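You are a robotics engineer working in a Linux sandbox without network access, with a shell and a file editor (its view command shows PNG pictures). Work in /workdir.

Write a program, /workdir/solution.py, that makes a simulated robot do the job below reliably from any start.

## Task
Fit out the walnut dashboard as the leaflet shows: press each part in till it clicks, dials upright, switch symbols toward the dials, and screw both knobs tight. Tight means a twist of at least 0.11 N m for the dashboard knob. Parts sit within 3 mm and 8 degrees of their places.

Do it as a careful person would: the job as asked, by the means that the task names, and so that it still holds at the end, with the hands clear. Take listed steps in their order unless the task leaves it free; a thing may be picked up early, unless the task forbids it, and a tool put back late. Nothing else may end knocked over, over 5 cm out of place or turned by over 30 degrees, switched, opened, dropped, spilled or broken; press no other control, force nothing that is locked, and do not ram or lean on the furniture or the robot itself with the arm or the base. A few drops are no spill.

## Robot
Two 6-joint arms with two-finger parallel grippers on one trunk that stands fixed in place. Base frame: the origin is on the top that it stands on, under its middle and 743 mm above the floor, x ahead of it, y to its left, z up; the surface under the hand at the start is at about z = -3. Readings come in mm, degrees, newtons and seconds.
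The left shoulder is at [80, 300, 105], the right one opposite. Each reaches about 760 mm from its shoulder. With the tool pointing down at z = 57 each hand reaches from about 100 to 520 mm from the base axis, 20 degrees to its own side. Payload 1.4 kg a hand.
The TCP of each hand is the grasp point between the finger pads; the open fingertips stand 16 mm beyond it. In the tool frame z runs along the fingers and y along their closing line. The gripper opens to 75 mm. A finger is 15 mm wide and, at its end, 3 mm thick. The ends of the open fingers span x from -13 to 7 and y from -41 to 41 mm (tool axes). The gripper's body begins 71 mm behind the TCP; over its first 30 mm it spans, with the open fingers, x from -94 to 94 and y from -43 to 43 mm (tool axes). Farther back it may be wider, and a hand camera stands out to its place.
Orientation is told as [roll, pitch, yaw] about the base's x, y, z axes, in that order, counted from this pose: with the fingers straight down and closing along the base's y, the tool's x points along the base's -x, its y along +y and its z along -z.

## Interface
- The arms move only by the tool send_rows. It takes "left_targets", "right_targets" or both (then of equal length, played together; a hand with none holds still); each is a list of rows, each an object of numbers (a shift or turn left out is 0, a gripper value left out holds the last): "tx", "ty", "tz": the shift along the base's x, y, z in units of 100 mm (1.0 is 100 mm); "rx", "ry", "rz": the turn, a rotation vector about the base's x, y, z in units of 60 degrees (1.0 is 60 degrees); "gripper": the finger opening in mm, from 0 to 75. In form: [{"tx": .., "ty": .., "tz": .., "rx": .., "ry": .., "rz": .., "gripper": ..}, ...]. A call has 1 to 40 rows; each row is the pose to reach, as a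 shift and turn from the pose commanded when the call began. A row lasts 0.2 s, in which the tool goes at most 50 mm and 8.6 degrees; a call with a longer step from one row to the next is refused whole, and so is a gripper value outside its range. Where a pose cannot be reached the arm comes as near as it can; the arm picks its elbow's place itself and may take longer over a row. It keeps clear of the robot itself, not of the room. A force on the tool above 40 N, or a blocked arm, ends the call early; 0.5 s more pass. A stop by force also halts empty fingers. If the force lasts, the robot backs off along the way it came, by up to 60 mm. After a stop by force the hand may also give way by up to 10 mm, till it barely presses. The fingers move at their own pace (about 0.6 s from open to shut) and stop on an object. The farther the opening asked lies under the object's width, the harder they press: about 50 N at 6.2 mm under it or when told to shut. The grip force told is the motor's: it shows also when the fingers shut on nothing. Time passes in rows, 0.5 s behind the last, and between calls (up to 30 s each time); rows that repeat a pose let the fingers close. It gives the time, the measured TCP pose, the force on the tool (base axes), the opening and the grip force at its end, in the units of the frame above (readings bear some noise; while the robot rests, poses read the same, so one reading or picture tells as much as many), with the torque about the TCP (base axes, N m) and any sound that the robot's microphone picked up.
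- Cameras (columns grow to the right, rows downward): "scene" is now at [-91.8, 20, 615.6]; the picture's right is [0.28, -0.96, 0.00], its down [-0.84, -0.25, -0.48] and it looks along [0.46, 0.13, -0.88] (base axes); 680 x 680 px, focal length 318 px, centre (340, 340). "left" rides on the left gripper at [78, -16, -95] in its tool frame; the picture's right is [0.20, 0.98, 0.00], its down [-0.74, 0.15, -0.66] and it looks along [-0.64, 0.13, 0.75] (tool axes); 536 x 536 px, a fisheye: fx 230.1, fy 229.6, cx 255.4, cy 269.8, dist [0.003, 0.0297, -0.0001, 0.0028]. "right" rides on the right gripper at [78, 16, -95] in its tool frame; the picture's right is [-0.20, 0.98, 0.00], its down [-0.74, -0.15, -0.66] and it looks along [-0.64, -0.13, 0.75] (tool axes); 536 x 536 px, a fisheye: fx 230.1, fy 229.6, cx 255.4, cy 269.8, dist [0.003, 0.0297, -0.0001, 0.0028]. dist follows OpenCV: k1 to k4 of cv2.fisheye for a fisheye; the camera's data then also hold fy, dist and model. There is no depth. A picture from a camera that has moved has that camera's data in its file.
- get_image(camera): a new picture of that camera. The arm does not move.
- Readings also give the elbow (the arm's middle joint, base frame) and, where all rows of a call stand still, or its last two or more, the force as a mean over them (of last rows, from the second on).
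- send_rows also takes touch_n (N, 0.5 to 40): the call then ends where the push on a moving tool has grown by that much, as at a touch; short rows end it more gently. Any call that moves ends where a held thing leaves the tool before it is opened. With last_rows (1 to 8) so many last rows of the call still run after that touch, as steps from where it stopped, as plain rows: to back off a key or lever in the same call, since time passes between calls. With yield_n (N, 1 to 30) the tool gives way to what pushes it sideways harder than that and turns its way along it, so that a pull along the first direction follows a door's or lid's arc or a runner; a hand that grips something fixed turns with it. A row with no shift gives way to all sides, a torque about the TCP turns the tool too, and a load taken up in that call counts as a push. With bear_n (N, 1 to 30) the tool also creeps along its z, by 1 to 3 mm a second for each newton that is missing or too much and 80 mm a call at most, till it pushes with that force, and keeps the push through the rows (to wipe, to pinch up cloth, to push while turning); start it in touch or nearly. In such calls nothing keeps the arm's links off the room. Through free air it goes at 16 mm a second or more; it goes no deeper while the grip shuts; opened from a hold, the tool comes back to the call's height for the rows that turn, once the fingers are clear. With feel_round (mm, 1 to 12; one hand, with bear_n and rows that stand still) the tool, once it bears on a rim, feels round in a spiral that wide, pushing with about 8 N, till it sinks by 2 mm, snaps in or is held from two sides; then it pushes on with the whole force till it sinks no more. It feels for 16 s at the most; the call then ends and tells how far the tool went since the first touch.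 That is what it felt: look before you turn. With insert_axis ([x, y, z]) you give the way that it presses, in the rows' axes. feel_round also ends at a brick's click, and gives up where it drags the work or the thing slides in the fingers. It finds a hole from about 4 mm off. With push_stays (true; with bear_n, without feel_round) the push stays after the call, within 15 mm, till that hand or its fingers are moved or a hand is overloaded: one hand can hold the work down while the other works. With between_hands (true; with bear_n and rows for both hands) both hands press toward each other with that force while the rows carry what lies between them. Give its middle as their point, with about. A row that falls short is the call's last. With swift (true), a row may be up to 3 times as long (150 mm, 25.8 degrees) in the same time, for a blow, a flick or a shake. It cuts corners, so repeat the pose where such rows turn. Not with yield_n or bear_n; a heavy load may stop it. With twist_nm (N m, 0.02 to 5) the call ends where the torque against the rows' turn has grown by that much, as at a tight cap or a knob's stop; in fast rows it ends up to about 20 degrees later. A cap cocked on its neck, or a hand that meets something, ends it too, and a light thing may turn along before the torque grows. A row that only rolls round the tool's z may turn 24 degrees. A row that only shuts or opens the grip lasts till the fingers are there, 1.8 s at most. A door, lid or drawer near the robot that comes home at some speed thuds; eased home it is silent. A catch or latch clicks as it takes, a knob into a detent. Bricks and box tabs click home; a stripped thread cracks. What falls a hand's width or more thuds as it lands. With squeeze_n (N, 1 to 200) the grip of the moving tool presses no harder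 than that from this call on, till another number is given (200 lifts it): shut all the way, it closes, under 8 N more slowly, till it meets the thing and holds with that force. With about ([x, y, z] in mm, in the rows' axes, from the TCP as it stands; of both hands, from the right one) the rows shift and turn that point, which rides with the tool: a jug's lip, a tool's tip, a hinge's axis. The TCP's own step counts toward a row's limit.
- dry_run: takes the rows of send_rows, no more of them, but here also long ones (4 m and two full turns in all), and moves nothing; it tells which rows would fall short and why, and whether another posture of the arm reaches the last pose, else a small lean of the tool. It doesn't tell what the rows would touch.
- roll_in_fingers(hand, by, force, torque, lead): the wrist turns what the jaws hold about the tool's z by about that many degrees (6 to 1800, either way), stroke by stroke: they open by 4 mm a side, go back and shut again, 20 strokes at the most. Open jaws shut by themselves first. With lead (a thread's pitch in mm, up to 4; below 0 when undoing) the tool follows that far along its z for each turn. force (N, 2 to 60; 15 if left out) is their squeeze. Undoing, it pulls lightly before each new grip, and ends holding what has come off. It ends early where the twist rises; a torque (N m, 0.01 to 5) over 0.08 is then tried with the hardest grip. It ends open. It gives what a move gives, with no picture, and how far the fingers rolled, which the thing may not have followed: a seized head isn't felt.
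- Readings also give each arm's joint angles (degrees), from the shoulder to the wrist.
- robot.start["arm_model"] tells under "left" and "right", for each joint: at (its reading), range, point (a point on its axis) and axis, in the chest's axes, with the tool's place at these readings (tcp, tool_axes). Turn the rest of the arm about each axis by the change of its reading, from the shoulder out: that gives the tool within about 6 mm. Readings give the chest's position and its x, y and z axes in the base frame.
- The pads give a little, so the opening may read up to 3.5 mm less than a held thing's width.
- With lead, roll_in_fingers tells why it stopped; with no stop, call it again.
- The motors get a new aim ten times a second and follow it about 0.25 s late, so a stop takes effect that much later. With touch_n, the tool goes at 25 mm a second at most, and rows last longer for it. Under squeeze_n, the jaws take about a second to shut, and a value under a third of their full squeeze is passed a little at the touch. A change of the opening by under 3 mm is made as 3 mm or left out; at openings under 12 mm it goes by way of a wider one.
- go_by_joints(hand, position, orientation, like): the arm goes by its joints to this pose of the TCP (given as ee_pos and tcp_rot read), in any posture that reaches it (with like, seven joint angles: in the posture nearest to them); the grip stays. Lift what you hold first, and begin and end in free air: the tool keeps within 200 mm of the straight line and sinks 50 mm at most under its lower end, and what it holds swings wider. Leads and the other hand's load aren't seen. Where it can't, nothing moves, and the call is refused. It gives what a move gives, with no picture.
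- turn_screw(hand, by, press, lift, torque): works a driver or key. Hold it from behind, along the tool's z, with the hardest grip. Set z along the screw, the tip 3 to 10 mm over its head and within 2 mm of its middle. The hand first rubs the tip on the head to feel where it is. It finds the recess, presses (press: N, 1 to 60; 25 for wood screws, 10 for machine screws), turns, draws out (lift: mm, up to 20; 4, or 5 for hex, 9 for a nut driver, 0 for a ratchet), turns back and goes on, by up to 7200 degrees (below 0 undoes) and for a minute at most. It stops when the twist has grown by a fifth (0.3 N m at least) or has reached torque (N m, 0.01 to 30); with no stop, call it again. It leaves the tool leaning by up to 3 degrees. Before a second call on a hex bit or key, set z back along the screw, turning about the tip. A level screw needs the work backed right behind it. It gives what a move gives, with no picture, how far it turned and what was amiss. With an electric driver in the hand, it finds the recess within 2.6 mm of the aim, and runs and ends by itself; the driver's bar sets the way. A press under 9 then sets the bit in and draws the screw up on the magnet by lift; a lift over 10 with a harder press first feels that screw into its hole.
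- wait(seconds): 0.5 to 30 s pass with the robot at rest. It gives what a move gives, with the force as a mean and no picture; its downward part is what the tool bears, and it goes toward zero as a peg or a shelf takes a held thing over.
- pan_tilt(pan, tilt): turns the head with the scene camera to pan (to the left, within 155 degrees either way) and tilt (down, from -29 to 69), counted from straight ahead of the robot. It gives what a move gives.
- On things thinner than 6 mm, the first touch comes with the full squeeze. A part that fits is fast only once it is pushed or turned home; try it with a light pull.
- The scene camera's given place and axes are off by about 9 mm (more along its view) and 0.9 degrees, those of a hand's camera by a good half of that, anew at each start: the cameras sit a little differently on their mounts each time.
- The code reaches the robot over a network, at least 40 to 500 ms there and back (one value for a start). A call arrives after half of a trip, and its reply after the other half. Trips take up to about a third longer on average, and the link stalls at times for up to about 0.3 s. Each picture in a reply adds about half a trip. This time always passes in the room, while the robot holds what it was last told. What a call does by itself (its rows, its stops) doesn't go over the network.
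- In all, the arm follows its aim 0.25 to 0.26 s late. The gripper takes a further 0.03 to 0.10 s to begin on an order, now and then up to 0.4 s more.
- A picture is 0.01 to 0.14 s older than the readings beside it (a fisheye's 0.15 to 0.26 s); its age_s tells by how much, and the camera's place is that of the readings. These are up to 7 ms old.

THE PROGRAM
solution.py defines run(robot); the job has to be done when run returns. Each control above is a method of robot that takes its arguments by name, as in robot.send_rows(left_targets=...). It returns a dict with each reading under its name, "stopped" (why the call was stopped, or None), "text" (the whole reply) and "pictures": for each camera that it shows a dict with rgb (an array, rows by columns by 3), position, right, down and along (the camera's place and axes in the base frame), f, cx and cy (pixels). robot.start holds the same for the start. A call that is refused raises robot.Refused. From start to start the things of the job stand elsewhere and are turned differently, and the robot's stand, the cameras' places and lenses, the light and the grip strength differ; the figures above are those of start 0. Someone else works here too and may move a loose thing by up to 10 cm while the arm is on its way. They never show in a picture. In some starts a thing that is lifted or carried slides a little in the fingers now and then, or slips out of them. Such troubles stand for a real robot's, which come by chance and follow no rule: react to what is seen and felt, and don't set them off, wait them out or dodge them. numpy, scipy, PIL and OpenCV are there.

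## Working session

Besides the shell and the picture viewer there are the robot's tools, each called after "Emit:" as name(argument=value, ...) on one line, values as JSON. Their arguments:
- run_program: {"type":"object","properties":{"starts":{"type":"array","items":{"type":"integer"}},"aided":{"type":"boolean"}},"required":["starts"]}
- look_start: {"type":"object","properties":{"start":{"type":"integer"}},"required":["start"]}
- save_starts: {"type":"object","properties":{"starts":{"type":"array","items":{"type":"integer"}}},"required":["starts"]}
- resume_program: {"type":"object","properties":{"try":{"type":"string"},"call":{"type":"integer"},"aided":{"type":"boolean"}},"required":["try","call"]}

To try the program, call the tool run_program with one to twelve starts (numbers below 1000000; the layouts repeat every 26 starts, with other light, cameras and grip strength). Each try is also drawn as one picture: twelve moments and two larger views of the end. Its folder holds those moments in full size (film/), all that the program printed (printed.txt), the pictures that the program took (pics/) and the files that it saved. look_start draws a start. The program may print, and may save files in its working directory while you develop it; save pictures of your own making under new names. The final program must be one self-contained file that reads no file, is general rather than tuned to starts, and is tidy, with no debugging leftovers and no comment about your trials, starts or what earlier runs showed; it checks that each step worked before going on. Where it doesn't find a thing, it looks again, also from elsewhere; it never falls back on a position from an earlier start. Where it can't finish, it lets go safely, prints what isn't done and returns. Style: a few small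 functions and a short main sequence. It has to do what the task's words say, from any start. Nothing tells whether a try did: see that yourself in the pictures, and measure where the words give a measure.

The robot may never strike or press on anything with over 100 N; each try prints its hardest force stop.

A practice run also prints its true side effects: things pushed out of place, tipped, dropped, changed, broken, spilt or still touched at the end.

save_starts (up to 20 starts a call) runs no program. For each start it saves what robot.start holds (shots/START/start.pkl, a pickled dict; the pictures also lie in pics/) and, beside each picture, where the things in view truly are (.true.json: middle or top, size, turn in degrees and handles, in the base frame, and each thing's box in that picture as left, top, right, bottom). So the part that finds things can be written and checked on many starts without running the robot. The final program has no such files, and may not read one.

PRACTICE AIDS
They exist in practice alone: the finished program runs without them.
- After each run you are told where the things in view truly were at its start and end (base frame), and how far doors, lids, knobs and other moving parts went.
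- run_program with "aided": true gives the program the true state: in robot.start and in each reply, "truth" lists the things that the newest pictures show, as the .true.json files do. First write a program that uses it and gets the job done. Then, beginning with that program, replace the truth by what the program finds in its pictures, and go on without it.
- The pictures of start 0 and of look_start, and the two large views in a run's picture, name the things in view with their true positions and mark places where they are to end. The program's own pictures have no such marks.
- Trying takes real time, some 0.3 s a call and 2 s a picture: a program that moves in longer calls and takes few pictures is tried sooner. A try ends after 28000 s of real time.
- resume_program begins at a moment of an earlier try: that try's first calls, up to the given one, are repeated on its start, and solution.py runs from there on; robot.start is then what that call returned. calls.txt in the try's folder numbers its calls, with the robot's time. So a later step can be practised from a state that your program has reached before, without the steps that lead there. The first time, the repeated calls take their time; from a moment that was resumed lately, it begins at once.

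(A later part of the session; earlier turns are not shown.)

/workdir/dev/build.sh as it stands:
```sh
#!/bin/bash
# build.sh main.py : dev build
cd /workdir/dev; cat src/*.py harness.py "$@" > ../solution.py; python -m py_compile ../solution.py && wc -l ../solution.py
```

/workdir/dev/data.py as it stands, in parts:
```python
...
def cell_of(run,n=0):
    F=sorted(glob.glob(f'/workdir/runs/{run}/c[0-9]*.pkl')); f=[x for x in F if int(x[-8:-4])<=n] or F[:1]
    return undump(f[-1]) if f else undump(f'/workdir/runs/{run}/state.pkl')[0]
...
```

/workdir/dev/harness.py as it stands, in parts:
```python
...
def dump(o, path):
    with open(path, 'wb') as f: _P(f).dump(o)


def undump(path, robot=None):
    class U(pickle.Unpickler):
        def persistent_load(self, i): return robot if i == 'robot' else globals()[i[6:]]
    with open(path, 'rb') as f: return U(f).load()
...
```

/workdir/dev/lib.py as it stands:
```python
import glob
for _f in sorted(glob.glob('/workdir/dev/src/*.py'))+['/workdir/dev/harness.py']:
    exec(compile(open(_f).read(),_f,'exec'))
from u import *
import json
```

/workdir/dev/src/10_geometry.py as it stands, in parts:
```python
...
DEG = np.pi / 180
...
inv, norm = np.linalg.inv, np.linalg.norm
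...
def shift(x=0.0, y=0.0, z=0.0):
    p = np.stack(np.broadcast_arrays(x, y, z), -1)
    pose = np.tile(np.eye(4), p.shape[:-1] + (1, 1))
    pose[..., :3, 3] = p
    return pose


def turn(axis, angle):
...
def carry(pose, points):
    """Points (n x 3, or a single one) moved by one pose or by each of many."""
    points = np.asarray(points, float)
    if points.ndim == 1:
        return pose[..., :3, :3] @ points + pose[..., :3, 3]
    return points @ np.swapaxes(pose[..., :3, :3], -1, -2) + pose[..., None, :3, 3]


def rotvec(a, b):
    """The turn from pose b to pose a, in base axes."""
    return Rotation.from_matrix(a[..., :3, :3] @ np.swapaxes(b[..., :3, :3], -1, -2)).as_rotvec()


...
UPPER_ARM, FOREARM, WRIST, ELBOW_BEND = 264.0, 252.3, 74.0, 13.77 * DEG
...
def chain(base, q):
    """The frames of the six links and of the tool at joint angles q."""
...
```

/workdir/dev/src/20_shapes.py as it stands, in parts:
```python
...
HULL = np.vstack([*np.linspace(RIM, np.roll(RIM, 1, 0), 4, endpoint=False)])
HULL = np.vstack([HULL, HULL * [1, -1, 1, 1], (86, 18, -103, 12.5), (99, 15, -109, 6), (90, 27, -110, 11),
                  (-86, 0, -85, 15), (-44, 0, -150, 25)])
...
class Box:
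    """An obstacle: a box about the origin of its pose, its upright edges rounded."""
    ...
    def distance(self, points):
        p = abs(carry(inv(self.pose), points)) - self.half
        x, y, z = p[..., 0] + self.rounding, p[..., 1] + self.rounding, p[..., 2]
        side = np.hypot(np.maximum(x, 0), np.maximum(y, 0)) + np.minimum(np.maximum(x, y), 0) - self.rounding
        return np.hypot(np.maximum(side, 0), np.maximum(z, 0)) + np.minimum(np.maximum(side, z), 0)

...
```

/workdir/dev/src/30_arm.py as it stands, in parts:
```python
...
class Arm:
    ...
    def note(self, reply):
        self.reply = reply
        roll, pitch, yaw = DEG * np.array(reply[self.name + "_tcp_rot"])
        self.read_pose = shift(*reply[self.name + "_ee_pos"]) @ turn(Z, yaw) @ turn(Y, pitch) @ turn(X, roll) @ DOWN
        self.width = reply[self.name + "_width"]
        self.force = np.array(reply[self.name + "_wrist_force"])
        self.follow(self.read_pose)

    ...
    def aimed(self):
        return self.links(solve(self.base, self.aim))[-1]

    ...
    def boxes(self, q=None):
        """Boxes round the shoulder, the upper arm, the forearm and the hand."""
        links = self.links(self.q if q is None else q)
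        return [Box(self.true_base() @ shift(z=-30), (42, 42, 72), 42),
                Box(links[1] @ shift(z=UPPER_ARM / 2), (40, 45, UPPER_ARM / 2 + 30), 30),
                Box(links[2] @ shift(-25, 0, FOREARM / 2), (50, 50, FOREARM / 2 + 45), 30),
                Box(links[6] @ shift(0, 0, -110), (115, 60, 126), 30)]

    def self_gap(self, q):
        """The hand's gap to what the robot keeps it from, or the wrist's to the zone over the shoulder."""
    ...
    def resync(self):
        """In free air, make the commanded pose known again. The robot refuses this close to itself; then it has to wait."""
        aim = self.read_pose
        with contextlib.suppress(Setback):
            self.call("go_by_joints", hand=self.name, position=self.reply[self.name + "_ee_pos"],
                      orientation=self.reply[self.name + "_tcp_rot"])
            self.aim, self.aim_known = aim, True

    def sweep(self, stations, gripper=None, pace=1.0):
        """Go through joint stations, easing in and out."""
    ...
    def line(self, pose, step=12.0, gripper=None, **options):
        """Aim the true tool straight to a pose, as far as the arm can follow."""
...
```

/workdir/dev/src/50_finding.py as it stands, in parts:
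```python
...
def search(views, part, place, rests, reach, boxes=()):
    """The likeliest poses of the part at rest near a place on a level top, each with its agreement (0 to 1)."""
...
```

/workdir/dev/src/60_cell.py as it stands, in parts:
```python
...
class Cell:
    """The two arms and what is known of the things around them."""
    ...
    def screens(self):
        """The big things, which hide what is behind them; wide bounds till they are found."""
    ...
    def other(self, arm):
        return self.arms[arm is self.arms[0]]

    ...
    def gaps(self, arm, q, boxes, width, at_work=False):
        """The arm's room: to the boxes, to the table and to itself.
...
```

View /workdir/v/a.png

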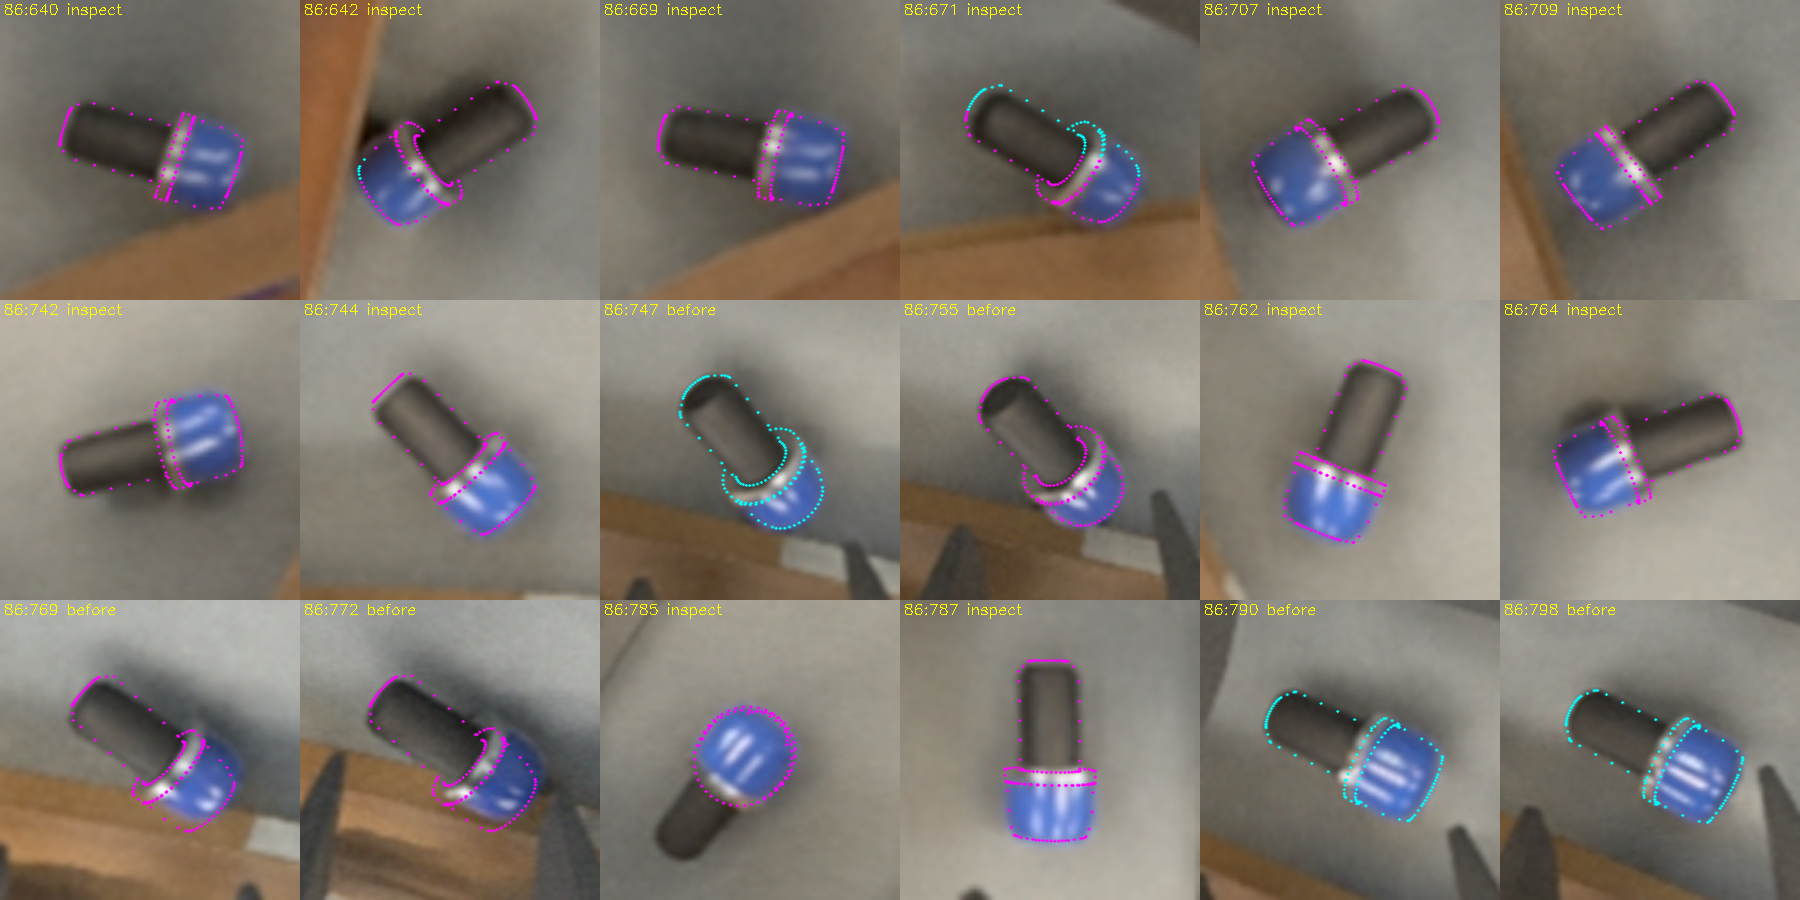

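```bash
cd /workdir/dev; cat > t74.py <<'E'
from data import *
import re
def parts(a,q):
    links, hull = chain(a.base, q), HULL * [1, -a.side, 1, 1]
    opposite = shift(y=-2 * a.base[1, 3]) @ a.base
    mounts = [Box(base @ shift(0, y, -100), (depth, 42, 50), 38) for base in (a.base, opposite) for y, depth in ((-68, 42), (0, 38), (68, 42))]
    P=carry(links[6], hull[:, :3]); g=np.min([m.distance(P)-hull[:,3] for m in mounts],0); out=[('mount',round(g.min()),hull[g.argmin()].round().astype(int).tolist(),P[g.argmin()].round().astype(int).tolist()),('zone',round((inv(links[0]) @ links[4])[0, 3] - 70))]
    x,y,z=carry(inv(links[1])@links[6],hull[:,:3]).T
    for back, length, radius in ((7, 39, 50), (4, UPPER_ARM, 36)):
        g=np.sqrt((x + back) ** 2 + y ** 2 + (z - np.clip(z, -5, length)) ** 2)-hull[:,3]-radius; i=g.argmin(); out.append((round(g.min()),hull[i].round().astype(int).tolist(),[int(x[i]),int(y[i]),int(z[i])]))
    return out
for d in sorted(sum((glob.glob(f'/workdir/runs/{a}*') for a in sys.argv[1:]),[])):
    try: cell,log=undump(d+'/state.pkl')[:2]
    except Exception as e: continue
    if cell is None: continue
    last=None; prev=None
    for n,nm,k,r in log:
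        if nm=='get_image': continue
        if nm=='send_rows' and "robot's body" in r['text']:
            a=cell.arms['right_targets' in k]; rows=k[a.name+'_targets']; txt=[l for l in r['text'].splitlines() if 'body' in l][0]; j=int(re.search(r'row (\d+)',txt)[1])
            a.note(r); q=a.q
            if last is None or abs(q-last).max()>2*DEG: print(d[14:],n,a.name,f'{j}/{len(rows)}',(q/DEG).round(),round(a.width),*parts(a,q))
            last=q
        prev=r
E
python t74.py 024 025 028 2>&1 | tail -30
```

```text
024_start55 972 right 1/3 [ 83.  14. 106.  54.  -5. -79.] 49 ('mount', 89, [-87, -56, -57, 12], [73, 109, 115]) ('zone', 264) (202, [-7, 48, -61, 19], [262, -18, 63]) (212, [-11, 44, -63, 23], [266, -15, 67])
025_start55 1123 right 21/23 [ 83.  24. 106.  77.  16. -26.] 50 ('mount', 77, [6, 39, 16, 4], [119, -123, 36]) ('zone', 250) (104, [90, 27, -110, 11], [113, -47, 141]) (80, [90, 27, -110, 11], [113, -47, 141])
025_start75 586 left 33/36 [-132.  -15.  145.   49.  -34.   75.] 34 ('mount', 30, [-49, -50, -60, 18], [2, 169, 76]) ('zone', 111) (64, [-30, -47, -62, 20], [105, 60, -45]) (75, [-30, -47, -62, 20], [105, 60, -45])
025_start86 879 right 1/3 [ 24. -21. 135.  81.  10.  26.] 26 ('mount', 19, [6, 39, 16, 4], [124, -246, 58]) ('zone', 85) (5, [6, -42, 2, 4], [26, -45, -22]) (17, [6, -42, 2, 4], [26, -45, -22])
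028_start86 686 right 1/3 [-21. -40. 146.  66.   9.  26.] 26 ('mount', 7, [5, -44, -6, 5], [112, -366, 61]) ('zone', 43) (4, [-11, -44, -63, 23], [54, -41, -26]) (16, [-11, -44, -63, 23], [54, -41, -26])
028_start86 748 right 3/6 [ 60. -38. 149.  63.  23.  41.] 32 ('mount', 26, [4, 54, -34, 6], [113, -179, 59]) ('zone', 46) (3, [-11, -44, -63, 23], [45, -50, -26]) (15, [-11, -44, -63, 23], [45, -50, -26])
028_start86 791 right 4/6 [ 57. -26. 146.  66.  19.  36.] 40 ('mount', 9, [5, 45, -13, 5], [110, -203, 34]) ('zone', 70) (7, [-11, -44, -63, 23], [54, -48, -18]) (18, [-11, -44, -63, 23], [54, -48, -18])
028_start86 817 right 4/6 [ 53. -28. 146.  66.  17.  35.] 40 ('mount', 9, [5, 45, -13, 5], [111, -204, 36]) ('zone', 65) (4, [-11, -44, -63, 23], [51, -46, -20]) (16, [-11, -44, -63, 23], [51, -46, -20])
```

```bash
cd /workdir/dev; grep -l dry_run *.py; for f in $(grep -l dry_run m*.py | tail -1); do echo $f; cat $f; done; ls /workdir/runs | sed 's/_start.*//' | uniq -c | tr '\n' ' '
```

```text
m10.py
m8.py
m8.py
def run(robot):
    cell = Cell(robot); rng = np.random.default_rng(0); out = []
    for arm in cell.arms:
        arm.resync(); arm.line(shift(z=60) @ arm.aimed()); arm.sweep([arm.rest])
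    for arm in cell.arms:
        q = rng.uniform([-1.4, -1, 1.6, -0.5, -1.0, -2.0], [1.4, 0.8, 2.8, 1.5, 1.0, 2.0], (200000, 6)); T = chain(arm.base, q)[-1]; L = chain(arm.base, q)
        ok = (T[:, 2, 2] < -0.3) & (abs(T[:, 2, 1]) < 0.45) & (T[:, 2, 3] > 10) & (T[:, 2, 3] < 170) & ((inv(L[0]) @ L[4])[:, 0, 3] > 100)
        q = q[ok]; g = arm.self_gap(q); q = q[(g > 0) & (g < 30)][:450]
        for q0 in q:
            Q = q0 + np.linspace(-16, 8, 33)[:, None] * DEG * np.eye(6)[2]
            Q = np.vstack([np.linspace(arm.rest, Q[0], 5)[1:4], Q]); P = chain(arm.base, Q)[-1]
            steps = np.c_[(P - arm.aim)[:, :3, 3] / 100, rotvec(P, arm.aim) / (60 * DEG)]
            try: r = robot.dry_run(**{arm.name + '_targets': [dict(zip(("tx", "ty", "tz", "rx", "ry", "rz"), s)) for s in steps.tolist()]})
            except robot.Refused as e: r = dict(text='REF ' + str(e))
            out.append((arm.name, Q, r['text']))
    print(out[0][2][:700]); dump(out, 'dry.pkl')
      1 003       1 004       2 005       2 006       4 007       1 008       1 009       1 010      10 011       3 012       1 013       2 014       1 015       8 016       1 017       1 018       1 019       2 020       1 021       6 022       1 023      12 024      12 025       1 026       1 028 
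```

```bash
cd /workdir/dev; cat > m11.py <<'E'
def run(robot):
    cell = Cell(robot); rng = np.random.default_rng(0); out = []
    for arm in cell.arms:
        arm.resync(); arm.line(shift(z=60) @ arm.aimed()); arm.sweep([arm.rest])
    for arm in cell.arms:
        q = rng.uniform([0, -0.6, 1.0, -0.5, -0.8, -2.0], [0, 0.8, 2.7, 1.5, 0.8, 2.0], (200000, 6)); T = chain(arm.base, q)[-1]
        r = norm((T[:, :3, 3] - arm.base[:3, 3])[:, :2], axis=1)
        ok = (T[:, 2, 2] < -0.5) & (abs(T[:, 2, 1]) < 0.35) & (T[:, 2, 3] > 10) & (T[:, 2, 3] < 120) & (r > 130) & (r < 450)
        q = q[ok]; q = q[arm.self_gap(q) > 20][:300]
        for q0 in q:
            Q = q0 - arm.side * np.linspace(65, 137, 37)[:, None] * DEG * np.eye(6)[0]
            Q = np.vstack([np.linspace(arm.rest, Q[0], 5)[1:4], Q]); P = chain(arm.base, Q)[-1]
            steps = np.c_[(P - arm.aim)[:, :3, 3] / 100, rotvec(P, arm.aim) / (60 * DEG)]
            try: r = robot.dry_run(**{arm.name + '_targets': [dict(zip(("tx", "ty", "tz", "rx", "ry", "rz"), s)) for s in steps.tolist()]})
            except robot.Refused as e: r = dict(text='REF ' + str(e))
            out.append((arm.name, Q, r['text']))
    print(out[0][2][:500]); dump(out, 'dry.pkl')
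E
./build.sh m11.py; grep -l "dry.pkl" t*.py
```

```text
1831 ../solution.py
t18.py
t46.py
```

Emit:
run_program(starts=[55], aided=true)

```text
start 55: the program ran to its end; ended at 58 s after 606 calls; force stops 0; side effects: none; picture: runs/029_start55/film.png
truly, at the start (base frame, mm): oil dial gauge middle [461.0, 484.0, 17.0], turned 71.0 degrees; water dial gauge middle [190.0, 546.0, 17.0], turned 101.0 degrees; fuel dial gauge middle [169.0, 698.0, 17.0], turned -149.0 degrees; amps dial gauge middle [286.0, 536.0, 17.0], turned -173.0 degrees; air vent middle [281.0, 673.0, 17.0], turned 174.0 degrees; air vent middle [542.0, 598.0, 17.0], turned -130.0 degrees; lights switch middle [133.0, 20.0, 6.0], turned 166.0 degrees; wipers switch middle [214.0, -216.0, 6.0], turned 11.0 degrees; hazard switch middle [441.0, -25.0, 6.0], turned 52.0 degrees; fan switch middle [510.0, -282.0, 6.0], turned -43.0 degrees; fog switch middle [108.0, 82.0, 6.0], turned -144.0 degrees; green warning lamp middle [523.0, -134.0, 4.0], turned -113.0 degrees; red warning lamp middle [652.0, -180.0, 4.0], turned -45.0 degrees; cigar lighter middle [299.0, -60.0, 7.0], turned -20.0 degrees; dashboard knob middle [609.0, -70.0, 8.0], turned 75.0 degrees; dashboard knob middle [296.0, -202.0, 8.0], turned 23.0 degrees
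truly, at the end (base frame, mm): oil dial gauge middle [461.0, 484.0, 17.0], turned 71.0 degrees; water dial gauge middle [190.0, 546.0, 17.0], turned 101.0 degrees; fuel dial gauge middle [169.0, 698.0, 17.0], turned -149.0 degrees; amps dial gauge middle [286.0, 536.0, 17.0], turned -173.0 degrees; air vent middle [281.0, 673.0, 17.0], turned 174.0 degrees; air vent middle [542.0, 598.0, 17.0], turned -130.0 degrees; lights switch middle [133.0, 20.0, 6.0], turned 166.0 degrees; wipers switch middle [214.0, -216.0, 6.0], turned 11.0 degrees; hazard switch middle [441.0, -25.0, 6.0], turned 52.0 degrees; fan switch middle [510.0, -282.0, 6.0], turned -43.0 degrees; fog switch middle [108.0, 82.0, 6.0], turned -144.0 degrees; green warning lamp middle [523.0, -134.0, 4.0], turned -113.0 degrees; red warning lamp middle [652.0, -180.0, 4.0], turned -45.0 degrees; dashboard knob middle [609.0, -70.0, 8.0], turned 75.0 degrees; drilled block middle [448.0, -140.0, 8.0], turned -87.0 degrees; dashboard leaflet middle [590.0, 194.0, 127.0], turned -84.0 degrees
left hand would fall short: row 18, 19, 20, 21, 22, 23, 24, 25, 26, 27, 28, 29, 30, 31, 32, 33, 34, 35, 36, 37, 38, 39, 40 (row 18: the arm would meet the other arm; short by 10.0 mm and 1.0 degrees; another posture of the arm reaches the last pose)
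```

```bash
cd /workdir/dev; cat > t75.py <<'E'
from data import *
import re,collections
import matplotlib; matplotlib.use('agg'); import matplotlib.pyplot as plt
E
cat > t75.py <<'E'
from data import *
import re,collections
D=undump('/workdir/runs/029_start55/dry.pkl'); cell=cell_of('025_start55'); A={a.name:a for a in cell.arms}
for a in cell.arms: a.errors*=0
C=collections.Counter(); R=[]
post=cell.screens()[-1:]+[Box(shift(z=cell.table + 20), (60, 60, 20), 60)]
for nm,Q,t in D:
    m=re.search(r'\(row (\d+): (.*?);',t); C[m and m[2]]+=1; a=A[nm]; o=cell.other(a)
    j=int(m[1])-1 if m else 40
    g=cell.gaps(a,Q,post+o.boxes(o.rest),50,True).min(1)
    if m and j>=3 and g[j]>0: R.append((m[2][19:],nm,j,(Q[j]/DEG).round().astype(int),g[j].round(),[l[:3,3].round().astype(int) for l in chain(a.base,Q[j])[3:]],t.split('row ')[1].count(',')+1))
print(C,len(R))
for r in sorted(R,key=lambda r:r[:3])[:70]: print(*r[:5],*r[5][:2],r[5][3],r[6])
E
python t75.py 2>&1 | tail -72
```

```text
Counter({"the arm would meet the robot's body": 477, 'joint 6 at its end (1 is at the shoulder)': 70, None: 24, 'joint 4 at its end (1 is at the shoulder)': 11, 'the arm would meet the other arm': 10, 'joint 4, 6 at its end (1 is at the shoulder)': 8}) 205
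(1 is at the shoulder) left 3 [-65  39  86  65 -38  95] 15.0 [239 -83 218] [233 -72 145] [351  -2  41] 37
(1 is at the shoulder) left 3 [-65   9 123  53 -27  98] 27.0 [180  44 249] [177  48 175] [280  99  46] 37
(1 is at the shoulder) left 3 [-65  14 106  68  14  94] 24.0 [198   5 289] [193  15 216] [186  37  46] 37
(1 is at the shoulder) left 3 [-65  -4 134  60 -13  97] 15.0 [156  94 260] [151 104 187] [215 156  35] 37
(1 is at the shoulder) left 3 [-65   5 125  47 -18 101] 20.0 [173  57 257] [175  54 183] [264  78  38] 37
(1 is at the shoulder) left 3 [-65   0 121  64 -35 114] 57.0 [170  64 297] [168  69 223] [289 115 110] 37
(1 is at the shoulder) left 3 [-65  32  74  83 -17 114] 57.0 [234 -74 320] [230 -64 247] [307 -25  98] 37
(1 is at the shoulder) left 3 [-65  36  69  82  -5 107] 54.0 [241 -87 313] [237 -80 240] [284 -50  77] 37
(1 is at the shoulder) left 3 [-65  -6 116  57  36  97] 57.0 [163  79 337] [170  64 265] [130   1 110] 37
(1 is at the shoulder) left 3 [-65 -28 128  79  16 111] 39.0 [122 166 354] [123 165 280] [126 146 109] 37
(1 is at the shoulder) left 3 [-65  -4 129  59  13  97] 10.0 [160  85 274] [158  90 200] [158 101  28] 37
(1 is at the shoulder) left 3 [-65   4 113  52  16 104] 47.0 [180  43 311] [186  30 238] [198 -11  71] 37
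(1 is at the shoulder) left 3 [-65 -10 125  64   1  95] 57.0 [153 100 319] [154  98 245] [195 107  78] 37
(1 is at the shoulder) left 3 [-65  16 113  61 -27 102] 28.0 [196   9 253] [190  20 180] [288  79  51] 37
(1 is at the shoulder) left 3 [-65  -1 119  48  20 106] 48.0 [169  65 308] [177  49 236] [183  -7  74] 37
(1 is at the shoulder) left 3 [-65  24  99  76 -30  92] 48.0 [215 -32 259] [204  -9 189] [297  78  73] 37
(1 is at the shoulder) left 3 [-65  19  96  66  -9  95] 56.0 [209 -20 307] [209 -19 233] [272   8  75] 37
(1 is at the shoulder) left 3 [-65  19 106  75  24  97] 6.0 [204  -9 261] [193  15 192] [144  52  31] 37
(1 is at the shoulder) left 4 [-67  25 105  74 -21  75] 17.0 [200 -29 231] [188  -1 164] [252 101  42] 36
(1 is at the shoulder) left 6 [-71   4 118  45 -24  93] 57.0 [151  36 291] [156  20 219] [268  23  88] 34
(1 is at the shoulder) left 6 [-71 -16 134  42 -32  98] 57.0 [122 120 297] [130  96 227] [263  92 118] 34
(1 is at the shoulder) left 8 [-75  -2 144  34 -38  86] 15.0 [114  99 212] [115  95 138] [248 127  34] 32
(1 is at the shoulder) left 10 [-79   6 141  57 -38  64] 3.0 [104  74 195] [ 98 104 127] [217 189  37] 30
(1 is at the shoulder) left 10 [-79  10 115  36  -5  85] 25.0 [118   4 275] [122 -20 205] [190 -57  51] 30
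(1 is at the shoulder) left 10 [-79  36  90  74 -21  68] 7.0 [ 138 -100  225] [133 -76 156] [217   5  29] 30
(1 is at the shoulder) left 11 [-81  37  60  82  13  75] 29.0 [ 127 -124  345] [ 127 -125  271] [ 130 -115   99] 23
(1 is at the shoulder) left 12 [-83  -6 145  29 -40  86] 24.0 [ 84 102 223] [ 86  86 150] [228  85  54] 28
(1 is at the shoulder) left 13 [-85   3 133  42 -30  76] 17.0 [ 82  52 233] [ 82  50 159] [200  68  36] 27
(1 is at the shoulder) left 13 [-85 -13 140  36 -29  84] 40.0 [ 77 109 261] [ 79  88 190] [200  67  70] 27
(1 is at the shoulder) left 14 [-87  23 111  83 -45  50] 24.0 [ 78 -40 219] [ 75   5 160] [212  92 102] 26
(1 is at the shoulder) left 14 [-87 -19 132  77 -24  67] 35.0 [ 70 116 315] [ 69 129 242] [170 175 111] 26
(1 is at the shoulder) left 14 [-87  39  89  55 -41  73] 9.0 [  82 -115  209] [  82 -111  135] [221 -86  37] 26
(1 is at the shoulder) left 15 [-89  29  99  37 -29  81] 6.0 [ 67 -77 234] [ 67 -96 163] [ 187 -121   42] 25
(1 is at the shoulder) right 3 [ 65  15 107  66  11 -87] 33.0 [198  -3 279] [194 -13 206] [252 -68  54] 37
(1 is at the shoulder) right 3 [  65   18   88   75  -29 -105] 57.0 [209  20 345] [209  19 271] [172  46 105] 37
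(1 is at the shoulder) right 3 [  65   35   78   80   -8 -106] 20.0 [237  80 286] [231  66 213] [237  36  44] 37
(1 is at the shoulder) right 3 [  65   -2  109   76   -6 -100] 57.0 [172 -60 353] [170 -65 279] [192 -78 109] 37
(1 is at the shoulder) right 3 [  65    5  119   67   -3 -110] 16.0 [178 -46 278] [172 -59 205] [194 -89  37] 37
(1 is at the shoulder) right 3 [ 65  23 105  46 -45 -95] 2.0 [209  20 245] [213  28 172] [144  83  24] 37
(1 is at the shoulder) right 3 [  65  -14  129   57    7 -100] 57.0 [ 146 -116  313] [ 150 -107  240] [ 219 -107   82] 37
(1 is at the shoulder) right 3 [ 65  39  72  84 -19 -89] 13.0 [245  96 276] [236  78 205] [205  41  39] 37
(1 is at the shoulder) right 3 [  65   14  100   56   18 -102] 57.0 [200   1 316] [206  12 243] [304   4 102] 37
(1 is at the shoulder) right 3 [ 65  10 119  59  11 -90] 8.0 [184 -34 256] [179 -44 183] [236 -96  29] 37
(1 is at the shoulder) right 3 [  65  -16  143   34   13 -107] 25.0 [ 136 -137  259] [ 146 -115  189] [243 -92  48] 37
(1 is at the shoulder) right 3 [ 65  28  88  69  24 -95] 55.0 [226  55 284] [223  49 210] [318  -4  77] 37
(1 is at the shoulder) right 3 [ 65  40  83  64  26 -99] 1.0 [241  88 229] [237  81 155] [336  27  25] 37
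(1 is at the shoulder) right 3 [ 65  33  73  70 -13 -98] 51.0 [235  75 318] [237  80 245] [250  94  74] 37
(1 is at the shoulder) right 3 [ 65  17 101  73  33 -99] 57.0 [204   9 297] [199  -3 225] [308 -70 110] 37
(1 is at the shoulder) right 3 [ 65  27  86  81  34 -95] 57.0 [224  52 302] [217  36 230] [324 -40 119] 37
(1 is at the shoulder) right 3 [ 65  29  87  62  41 -98] 57.0 [227  58 285] [228  61 211] [362  11 115] 37
(1 is at the shoulder) right 3 [  65   -2  138   48   32 -100] 22.0 [155 -96 234] [ 153 -100  161] [ 266 -152   41] 37
(1 is at the shoulder) right 3 [  65  -17  133   50   26 -105] 57.0 [ 140 -128  306] [ 148 -111  234] [ 266 -118  109] 37
(1 is at the shoulder) right 3 [ 65  -8 131  65  39 -86] 57.0 [154 -99 285] [ 150 -108  212] [ 268 -181  112] 37
(1 is at the shoulder) right 3 [ 65   1 124  75   2 -96] 29.0 [170 -64 279] [160 -86 209] [ 184 -153   52] 37
(1 is at the shoulder) right 3 [ 65 -16 141  51   4 -99] 14.0 [ 136 -136  267] [ 138 -132  193] [ 196 -140   31] 37
(1 is at the shoulder) right 3 [ 65 -19 128  63 -39 -96] 57.0 [ 138 -133  333] [ 143 -123  260] [ 91 -67 106] 37
(1 is at the shoulder) right 3 [  65   13  115   73  -31 -103] 9.0 [191 -19 257] [180 -44 188] [114 -70  32] 37
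(1 is at the shoulder) right 3 [  65   29   96   56   33 -114] 33.0 [222  46 248] [221  46 174] [341   7  57] 37
(1 is at the shoulder) right 4 [ 67  36  68  77  22 -87] 57.0 [227  94 315] [227  92 241] [319  46 103] 36
(1 is at the shoulder) right 5 [ 69 -22 133  62  16 -91] 57.0 [ 122 -138  319] [ 126 -129  245] [ 214 -142   99] 35
(1 is at the shoulder) right 5 [ 69  10 132  80  43 -58] 18.0 [154 -55 208] [ 136 -101  153] [ 238 -228   96] 35
(1 is at the shoulder) right 6 [ 71  34  63  84 -26 -84] 57.0 [196  95 353] [196  94 279] [161  98 110] 34
(1 is at the shoulder) right 6 [ 71  28  85  55 -25 -87] 35.0 [187  70 299] [192  85 226] [176 127  60] 34
(1 is at the shoulder) right 6 [ 71  -4 120  75 -20 -81] 39.0 [141 -66 314] [136 -79 241] [ 108 -113   75] 26
(1 is at the shoulder) right 7 [ 73   2 128  36   5 -89] 3.0 [135 -55 255] [140 -39 183] [208 -20  26] 33
(1 is at the shoulder) right 7 [ 73  30  93  65  40 -80] 55.0 [175  75 250] [172  66 177] [300   5  80] 33
(1 is at the shoulder) right 8 [ 75  26  87  66   5 -82] 49.0 [159  70 304] [159  71 230] [215  53  69] 32
(1 is at the shoulder) right 8 [ 75  14  99  83  14 -73] 57.0 [146  20 322] [141   1 251] [205 -70 108] 32
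(1 is at the shoulder) right 11 [ 81   8 127  76  40 -59] 34.0 [103 -30 236] [ 97 -67 172] [ 219 -160   95] 29
(1 is at the shoulder) right 12 [ 83  10 122  44  42 -81] 48.0 [ 95 -12 246] [ 96  -7 172] [239 -24  78] 28
```

```bash
cd /workdir/dev; cat > t75.py <<'E'
from data import *
import re,collections
D=undump('/workdir/runs/029_start55/dry.pkl'); cell=cell_of('025_start55'); A={a.name:a for a in cell.arms}
for a in cell.arms: a.errors*=0
R=[]; G=[]
post=cell.screens()[-1:]+[Box(shift(z=cell.table + 20), (60, 60, 20), 60)]
for nm,Q,t in D:
    m=re.search(r'\(row (\d+): (.*?);',t); a=A[nm]; o=cell.other(a)
    if not m or 'body' not in m[2]: continue
    j=int(m[1])-1
    g=cell.gaps(a,Q,post+o.boxes(o.rest),50,True).min(1)
    if j>3: G.append(g[j])
    if j>3 and g[j]>0: R.append((nm[0],j,(Q[j]/DEG).round().astype(int),g[j].round(),[l[:3,3].round().astype(int) for l in chain(a.base,Q[j])[3:]],t.split('row ')[1].count(',')+1))
print(len(R),np.histogram(G,range(-30,70,10))[0])
for r in sorted(R,key=lambda r:-r[3])[::3]: print(*r[:4],*r[4][:2],r[4][3],r[5])
E
python t75.py 2>&1 | tail -42
```

```text
120 [ 54  95 107  84  16   8   9   1   2]
r 6 [ 71  15  92  60 -37 -86] 57.0 [171  23 347] [177  39 275] [126  92 119] 26
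l 11 [-81  22  82  69  25  73] 40.0 [118 -68 346] [120 -76 273] [ 90 -89 104] 22
r 6 [ 71 -13 128  54 -41 -83] 36.0 [ 128 -102  313] [133 -89 240] [ 69 -42  87] 31
r 4 [ 67 -34 139  62   7 -95] 33.0 [ 108 -186  319] [ 115 -170  247] [ 190 -159   92] 1
r 5 [ 69 -13 134  59 -28 -87] 29.0 [ 132 -113  287] [ 132 -113  213] [  93 -101   46] 1
r 12 [ 83 -34 133  69 -15 -75] 24.0 [  75 -177  343] [  77 -161  271] [  77 -137  101] 1
r 10 [ 79   9 117  62   7 -74] 21.0 [116 -11 270] [114 -22 197] [170 -67  41] 25
l 8 [-75   5 110  66  33  78] 18.0 [135  19 317] [135  20 243] [79 19 80] 28
l 23 [-105  -30  140   64  -28   61] 15.0 [ 24 164 304] [ 22 158 230] [133 138 101] 1
l 16 [-91  18 103  75 -18  -3] 14.0 [ 54 -42 280] [ 54 -22 209] [105  63  68] 24
l 12 [-83 -18 135  43  17  77] 13.0 [ 82 117 298] [ 86  92 228] [85 42 64] 26
r 12 [ 83   5 108  45 -14 -77] 11.0 [ 96  -8 325] [ 99  19 257] [107  73  94] 27
l 32 [-123  -23  142   55  -16   40] 10.0 [-28 165 283] [-32 158 209] [ 38 131  54] 1
r 11 [ 81 -23 142  51 -44 -70] 10.0 [  85 -143  281] [  87 -130  208] [   5 -106   59] 1
l 8 [-75   5 116  47  34  41] 9.0 [133  26 292] [137  12 219] [70 -4 62] 32
l 14 [-87  -3 131  15  -3  16] 8.0 [ 72  64 264] [ 75  21 204] [ 98 -42  45] 26
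l 11 [-81  27  99  81   9  15] 8.0 [119 -70 246] [113 -36 180] [82 73 51] 29
r 12 [ 83   6 121  60  -6   2] 8.0 [ 94 -22 269] [ 93 -30 195] [ 67 -90  36] 28
l 15 [-89   5 122  23   1  28] 7.0 [ 65  25 271] [ 65 -12 207] [ 85 -63  44] 25
l 14 [-87   9 110  61  -6  -9] 6.0 [ 76  -5 298] [ 76  -4 224] [84 42 58] 26
l 10 [-79  19 110  72  13 -14] 6.0 [124 -27 248] [119  -1 179] [53 85 45] 30
r 18 [ 95 -24 139  44  15  79] 6.0 [  46 -139  298] [  44 -112  228] [ 41 -59  65] 22
l 14 [-87  42  60  83  28  64] 5.0 [  83 -148  311] [  83 -142  237] [  38 -111   74] 23
r 17 [ 93  32  91  64  18 -45] 5.0 [ 39  97 248] [ 40  88 174] [122  43  30] 23
l 16 [-91  21 100  67 -16  28] 4.0 [ 54 -57 275] [ 54 -46 201] [121  14  55] 24
r 8 [ 75  14 123  68 -24  39] 4.0 [136 -15 224] [129 -44 157] [  15 -106   43] 32
r 5 [ 69 -26 154  41  27 -94] 4.0 [ 108 -175  239] [ 113 -162  167] [ 230 -177   41] 33
r 11 [ 81  -3 128  19 -18 -17] 4.0 [ 98 -60 276] [105 -18 216] [76 47 59] 29
l 15 [-89   1 121  49  -9  11] 3.0 [ 65  34 288] [ 65  23 215] [99 42 47] 25
l 13 [-85 -12 148 -12   7  27] 3.0 [ 75 123 228] [ 81  62 187] [ 91 -54  61] 27
r 17 [ 93 -34 154  29  14  61] 3.0 [  54 -186  252] [  52 -149  188] [ 52 -80  30] 23
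l 20 [-99 -29 149  11 -29 -25] 2.0 [ 39 167 264] [ 30 113 215] [79 15 82] 20
l 11 [-81   4 114  39  28  30] 2.0 [104  21 304] [109  -7 236] [ 54 -41  76] 29
r 10 [ 79  27  98  73 -12 -20] 2.0 [132  68 245] [127  45 175] [ 89 -41  31] 30
r 6 [ 71  21 107  52 -29 102] 2.0 [172  26 248] [172  25 174] [62 72 50] 34
r 11 [ 81   6 121  53  -9  -5] 2.0 [104 -24 271] [104 -23 197] [ 76 -61  31] 29
l 16 [-91 -18 141  32  -9  -1] 1.0 [ 57 122 274] [ 56  91 207] [82 61 40] 24
r 21 [101 -34 153  23  24  29] 1.0 [  38 -187  258] [  29 -142  200] [ 63 -66  49] 19
r 12 [ 83  14 103  57 -20 -54] 1.0 [100  28 300] [101  35 226] [78 29 56] 28
r 13 [ 85   0 125  44   0 -63] 0.0 [ 82 -47 278] [ 83 -33 205] [123 -25  38] 27
```

```bash
cd /workdir/dev; cat > t76.py <<'E'
from data import *
import re,collections
D=undump('/workdir/runs/029_start55/dry.pkl'); cell=cell_of('025_start55'); A={a.name:a for a in cell.arms}
for a in cell.arms: a.errors*=0
post=cell.screens()[-1:]+[Box(shift(z=cell.table + 20), (60, 60, 20), 60)]
# where does the post's axis lie in the tool frame, at first refusal vs free?
im=np.full((3,700,600,3),255,np.uint8)
ax=carry(turn(Y,-12*DEG),[(0,0,z) for z in range(0,400,4)])
for nm,Q,t in D:
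    m=re.search(r'\(row (\d+): (.*?);',t); a=A[nm]
    if not m or 'body' not in m[2] or t.split('row ')[1].count(',')<3: continue
    j=int(m[1])-1
    if j<4: continue
    L=chain(a.base,Q[j]); P=carry(inv(L[6]),ax)*[1,-a.side,1]
    d=norm(P[:,None]-HULL[:,:3],axis=-1)-HULL[:,3]; p=P[d.min(1).argmin()]
    for k,(u,v) in enumerate(((0,1),(0,2),(1,2))):
        cv2.circle(im[k],(int(300+1.4*p[u]),int(400+1.4*p[v])),3,(0,0,255) if nm=='left' else (255,0,0),-1)
for k,(u,v) in enumerate(((0,1),(0,2),(1,2))):
    for h in HULL: cv2.circle(im[k],(int(300+1.4*h[u]),int(400+1.4*h[v])),int(1.4*h[3]),(0,150,0),1)
cv2.imwrite('/workdir/v/a.png',np.hstack(im))
E
python t76.py 2>&1 | tail
```

```text
(no output)
```

View /workdir/v/a.png

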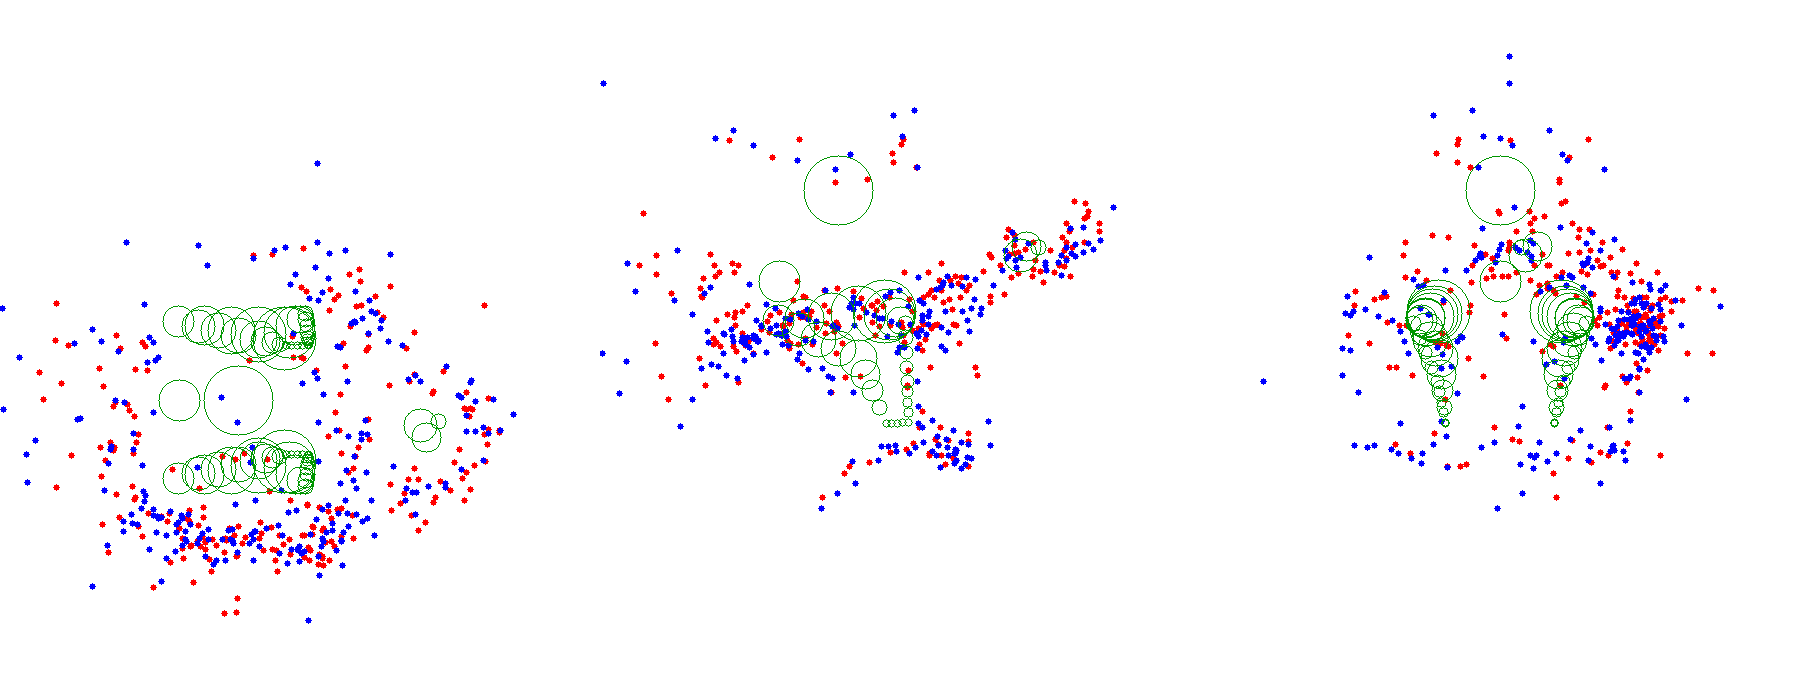

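```bash
cd /workdir/dev; cat > t76.py <<'E'
from data import *
import re,collections
D=undump('/workdir/runs/029_start55/dry.pkl'); cell=cell_of('025_start55'); A={a.name:a for a in cell.arms}
ax=carry(turn(Y,-12*DEG),[(0,0,z) for z in range(0,400,4)]); R=[]
for nm,Q,t in D:
    m=re.search(r'\(row (\d+): (.*?);',t); a=A[nm]
    if not m or 'body' not in m[2] or t.split('row ')[1].count(',')<3: continue
    j=int(m[1])-1
    if j<4: continue
    L=chain(a.base,Q[j]); P=carry(inv(L[6]),ax)*[1,-a.side,1]
    d=norm(P[:,None]-HULL[:,:3],axis=-1)-HULL[:,3]; i,k=np.unravel_index(d.argmin(),d.shape); s=np.array([1,-a.side,1])
    R.append((round(d.min()),nm[0],(Q[j]/DEG*[-a.side,1,1,1,-a.side,-a.side]).round().astype(int),(carry(L[6],HULL[k,:3]*s)*s).round().astype(int),HULL[k].round().astype(int),(L[3][:3,3]*s).round().astype(int),(carry(L[6],[-177,0,-108])*s).round().astype(int),t[t.index('short by'):][:30]))
R.sort(key=lambda r:-r[0])
for r in R[:45]: print(*r)
print(np.histogram([r[0] for r in R],range(0,70,5))[0])
E
python t76.py 2>&1 | tail -50
```

```text
186 r [ 69  -5 143  62  31 -62] [ 131 -139  146] [ -44    0 -150   25] [ 134 -108  229] [ 66 -87  34] short by 3.0 mm and 1.0 degree
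171 r [ 69 -26 154  41  27 -94] [147 -95  61] [-87 -56 -57  12] [ 108 -175  239] [  32 -116   55] short by 5.0 mm and 245.0 degr
159 r [ 71  14 136  59  29 -69] [138 -97 104] [ -44    0 -150   25] [144 -56 182] [ 53 -71  -4] short by 5.0 mm and 234.0 degr
135 r [ 69 -32 150  48  -2 -52] [  46 -132   91] [-87  56 -57  12] [ 104 -184  270] [ 44 -42 167] short by 4.0 mm and 1.0 degree
116 r [ 71  -6 138  60  -3 -81] [101 -64  59] [-87 -56 -57  12] [129 -98 249] [  1 -59 122] short by 5.0 mm and 302.0 degr
115 r [ 67 -11 133  56 -14 -90] [103 -25 115] [-87 -56 -57  12] [ 142 -108  283] [ 11 -49 184] short by 4.0 mm and 197.0 degr
109 r [ 71  33  94  47 -44 103] [ 63  79 109] [  4 -62 -55   6] [189  75 226] [237  52  18] short by 15.0 mm and 2.0 degre
103 r [ 77  12 125  74   3 -40] [  40 -102   68] [-87  56 -57  12] [124 -21 228] [48 15 58] short by 5.0 mm and 2.0 degree
102 r [ 71  15  92  60 -37 -86] [ 67  37 205] [-87  56 -57  12] [171  23 347] [ 44  87 310] short by 10.0 mm and 251.0 deg
101 r [ 71  10 111  72 -10 -80] [ 66 -66 132] [-87  56 -57  12] [160 -10 291] [ 28  35 179] short by 5.0 mm and 202.0 degr
99 r [ 69 -14 128  49 -32 -87] [ 40 -84 163] [-87  56 -57  12] [ 134 -108  316] [  7 -37 266] short by 6.0 mm and 220.0 degr
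94 l [ 89  12 131  68  16 -38] [ 62 -83  49] [-86   0 -85  15] [ 65 -29 203] [  3 -17  18] short by 4.0 mm and 2.0 degree
92 r [ 79   9 117  62   7 -74] [ 85 -17 111] [-86   0 -85  15] [116 -11 270] [  1  26 119] short by 5.0 mm and 196.0 degr
91 l [ 75 -13 132  49 -16 -83] [ 75   4 142] [-87 -56 -57  12] [ 113 -103  295] [-16 -32 207] short by 5.0 mm and 207.0 degr
90 r [105 -18 139  66  32  87] [ 20 -89  80] [  4  62 -55   6] [  13 -126  281] [152 -89 229] short by 7.0 mm and 3.0 degree
88 l [ 83  31  78  64 -39 -69] [ 22  89 166] [-49  50 -60  18] [109 103 312] [-16 173 279] short by 12.0 mm and 291.0 deg
87 l [ 87  -3 135  62   4 -50] [ 44 -82  90] [-86   0 -85  15] [ 72 -72 249] [-24 -17  94] short by 7.0 mm and 2.0 degree
87 l [ 99  -9 146  42  45 -68] [ 82 -32  66] [-87 -56 -57  12] [  30 -113  229] [-24 -65  28] short by 7.0 mm and 350.0 degr
87 l [ 87  25 100  31 -16 -67] [28 95 75] [-49  50 -60  18] [ 79  67 248] [-50 158 180] short by 14.0 mm and 2.0 degre
86 l [ 71 -16 139  50 -25 -85] [ 70 -24 125] [-87 -56 -57  12] [ 121 -124  274] [-10 -58 204] short by 6.0 mm and 294.0 degr
85 r [85 41 72 69 -8 67] [36 80 13] [  6 -39  16   4] [ 99 141 260] [215 177 109] short by 4.0 mm and 1.0 degree
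83 l [89 40 74 61 22 57] [-31  88  79] [  99   15 -109    6] [ 68 138 258] [194 214 178] short by 5.0 mm and 1.0 degree
82 r [ 71 -13 128  54 -41 -83] [69  2 85] [-10 -39  17   3] [ 128 -102  313] [  5 -35 284] short by 6.0 mm and 250.0 degr
81 l [ 81  32 102  80  17 -59] [ 69 -50  54] [-87  56 -57  12] [119  74 205] [24 56 31] short by 5.0 mm and 194.0 degr
78 l [ 85 -15 133  56   3 -74] [ 64 -21 121] [-87 -56 -57  12] [  77 -106  298] [-43 -45 164] short by 4.0 mm and 192.0 degr
77 l [ 87  42  60  83 -28 -64] [18 74 68] [ 6 39 16  4] [ 83 148 311] [-47 206 237] short by 11.0 mm and 288.0 deg
77 l [ 95  24  84  53  -4 -67] [ -6  91 144] [-49  50 -60  18] [ 27  78 327] [-106  157  227] short by 13.0 mm and 293.0 deg
72 l [ 81  22  82  69 -25 -73] [ 18  61 194] [-87  56 -57  12] [118  68 346] [-13 136 278] short by 10.0 mm and 266.0 deg
71 r [ 93  15 124  73  17 -48] [ 52 -54 135] [ -44    0 -150   25] [ 45  -6 211] [-32 -21  29] short by 6.0 mm and 2.0 degree
68 l [ 85  20 107  74  13 -63] [ 44 -54  83] [-87  56 -57  12] [ 90  41 254] [-12  50  86] short by 5.0 mm and 209.0 degr
68 r [ 91  25 118  84  19 -36] [ 61 -37 124] [ -44    0 -150   25] [ 54  28 185] [  1 -14   0] short by 3.0 mm and 1.0 degree
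67 l [ 71  22 101  71 -39 -82] [ 56 -24  52] [-10  39  17   3] [176  38 269] [ 48  93 229] short by 8.0 mm and 269.0 degr
66 r [ 85 -34 152  48 -38 -66] [ -1 -73 136] [-87 -56 -57  12] [  70 -184  264] [ -55 -109  234] short by 6.0 mm and 354.0 degr
65 r [103  -8 127  70  20 -42] [ 48 -28 119] [-87 -56 -57  12] [  9 -81 300] [-69 -23 128] short by 9.0 mm and 3.0 degree
64 l [103  -9 127  75  15  60] [ 27 -61 117] [-68  53 -58  15] [ 10 -84 305] [123 -13 191] short by 3.0 mm and 1.0 degree
63 l [ 81  22  96  61  -4 -75] [ 48  28 106] [-87  56 -57  12] [117  59 286] [ -8 115 163] short by 9.0 mm and 250.0 degr
63 r [ 89  35  88  60  12 -68] [29 64 47] [-87  56 -57  12] [ 67 108 239] [-41 152  81] short by 10.0 mm and 266.0 deg
62 r [101  -5 129  60  44  74] [ 42 -36  80] [  4  62 -55   6] [ 16 -72 281] [138 -12 252] short by 8.0 mm and 2.0 degree
62 r [ 95   7 133  55  21 -30] [ 48 -50  59] [-86   0 -85  15] [ 38 -46 220] [-10  23  44] short by 4.0 mm and 1.0 degree
62 r [ 73  -9 120  57 -44 -80] [ 24 -46 109] [-10  39  17   3] [127 -82 337] [  6 -17 319] short by 7.0 mm and 262.0 degr
61 l [ 93  15 129  49  35 -51] [ 56 -37 112] [ -44    0 -150   25] [ 45 -18 197] [-9 21  2] short by 6.0 mm and 1.0 degree
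60 l [105  30  92  42   4  36] [-8 66 58] [  4 -62 -55   6] [-42  79 256] [  2 234 163] short by 7.0 mm and 1.0 degree
60 r [103  -7 127  76  14 101] [ -2 -64  92] [  4  62 -55   6] [  8 -76 295] [157 -95 206] short by 9.0 mm and 3.0 degree
59 l [ 83 -18 135  43 -17 -77] [ 38   8 160] [-87 -56 -57  12] [  82 -117  298] [-50 -41 221] short by 8.0 mm and 311.0 degr
59 l [ 75   5 110  66 -33 -78] [ 22 -39 181] [-87  56 -57  12] [135 -19 317] [  6  43 264] short by 7.0 mm and 254.0 degr
[ 0  0  7 29 47 38 47 64 67 47 32 14 10]
```

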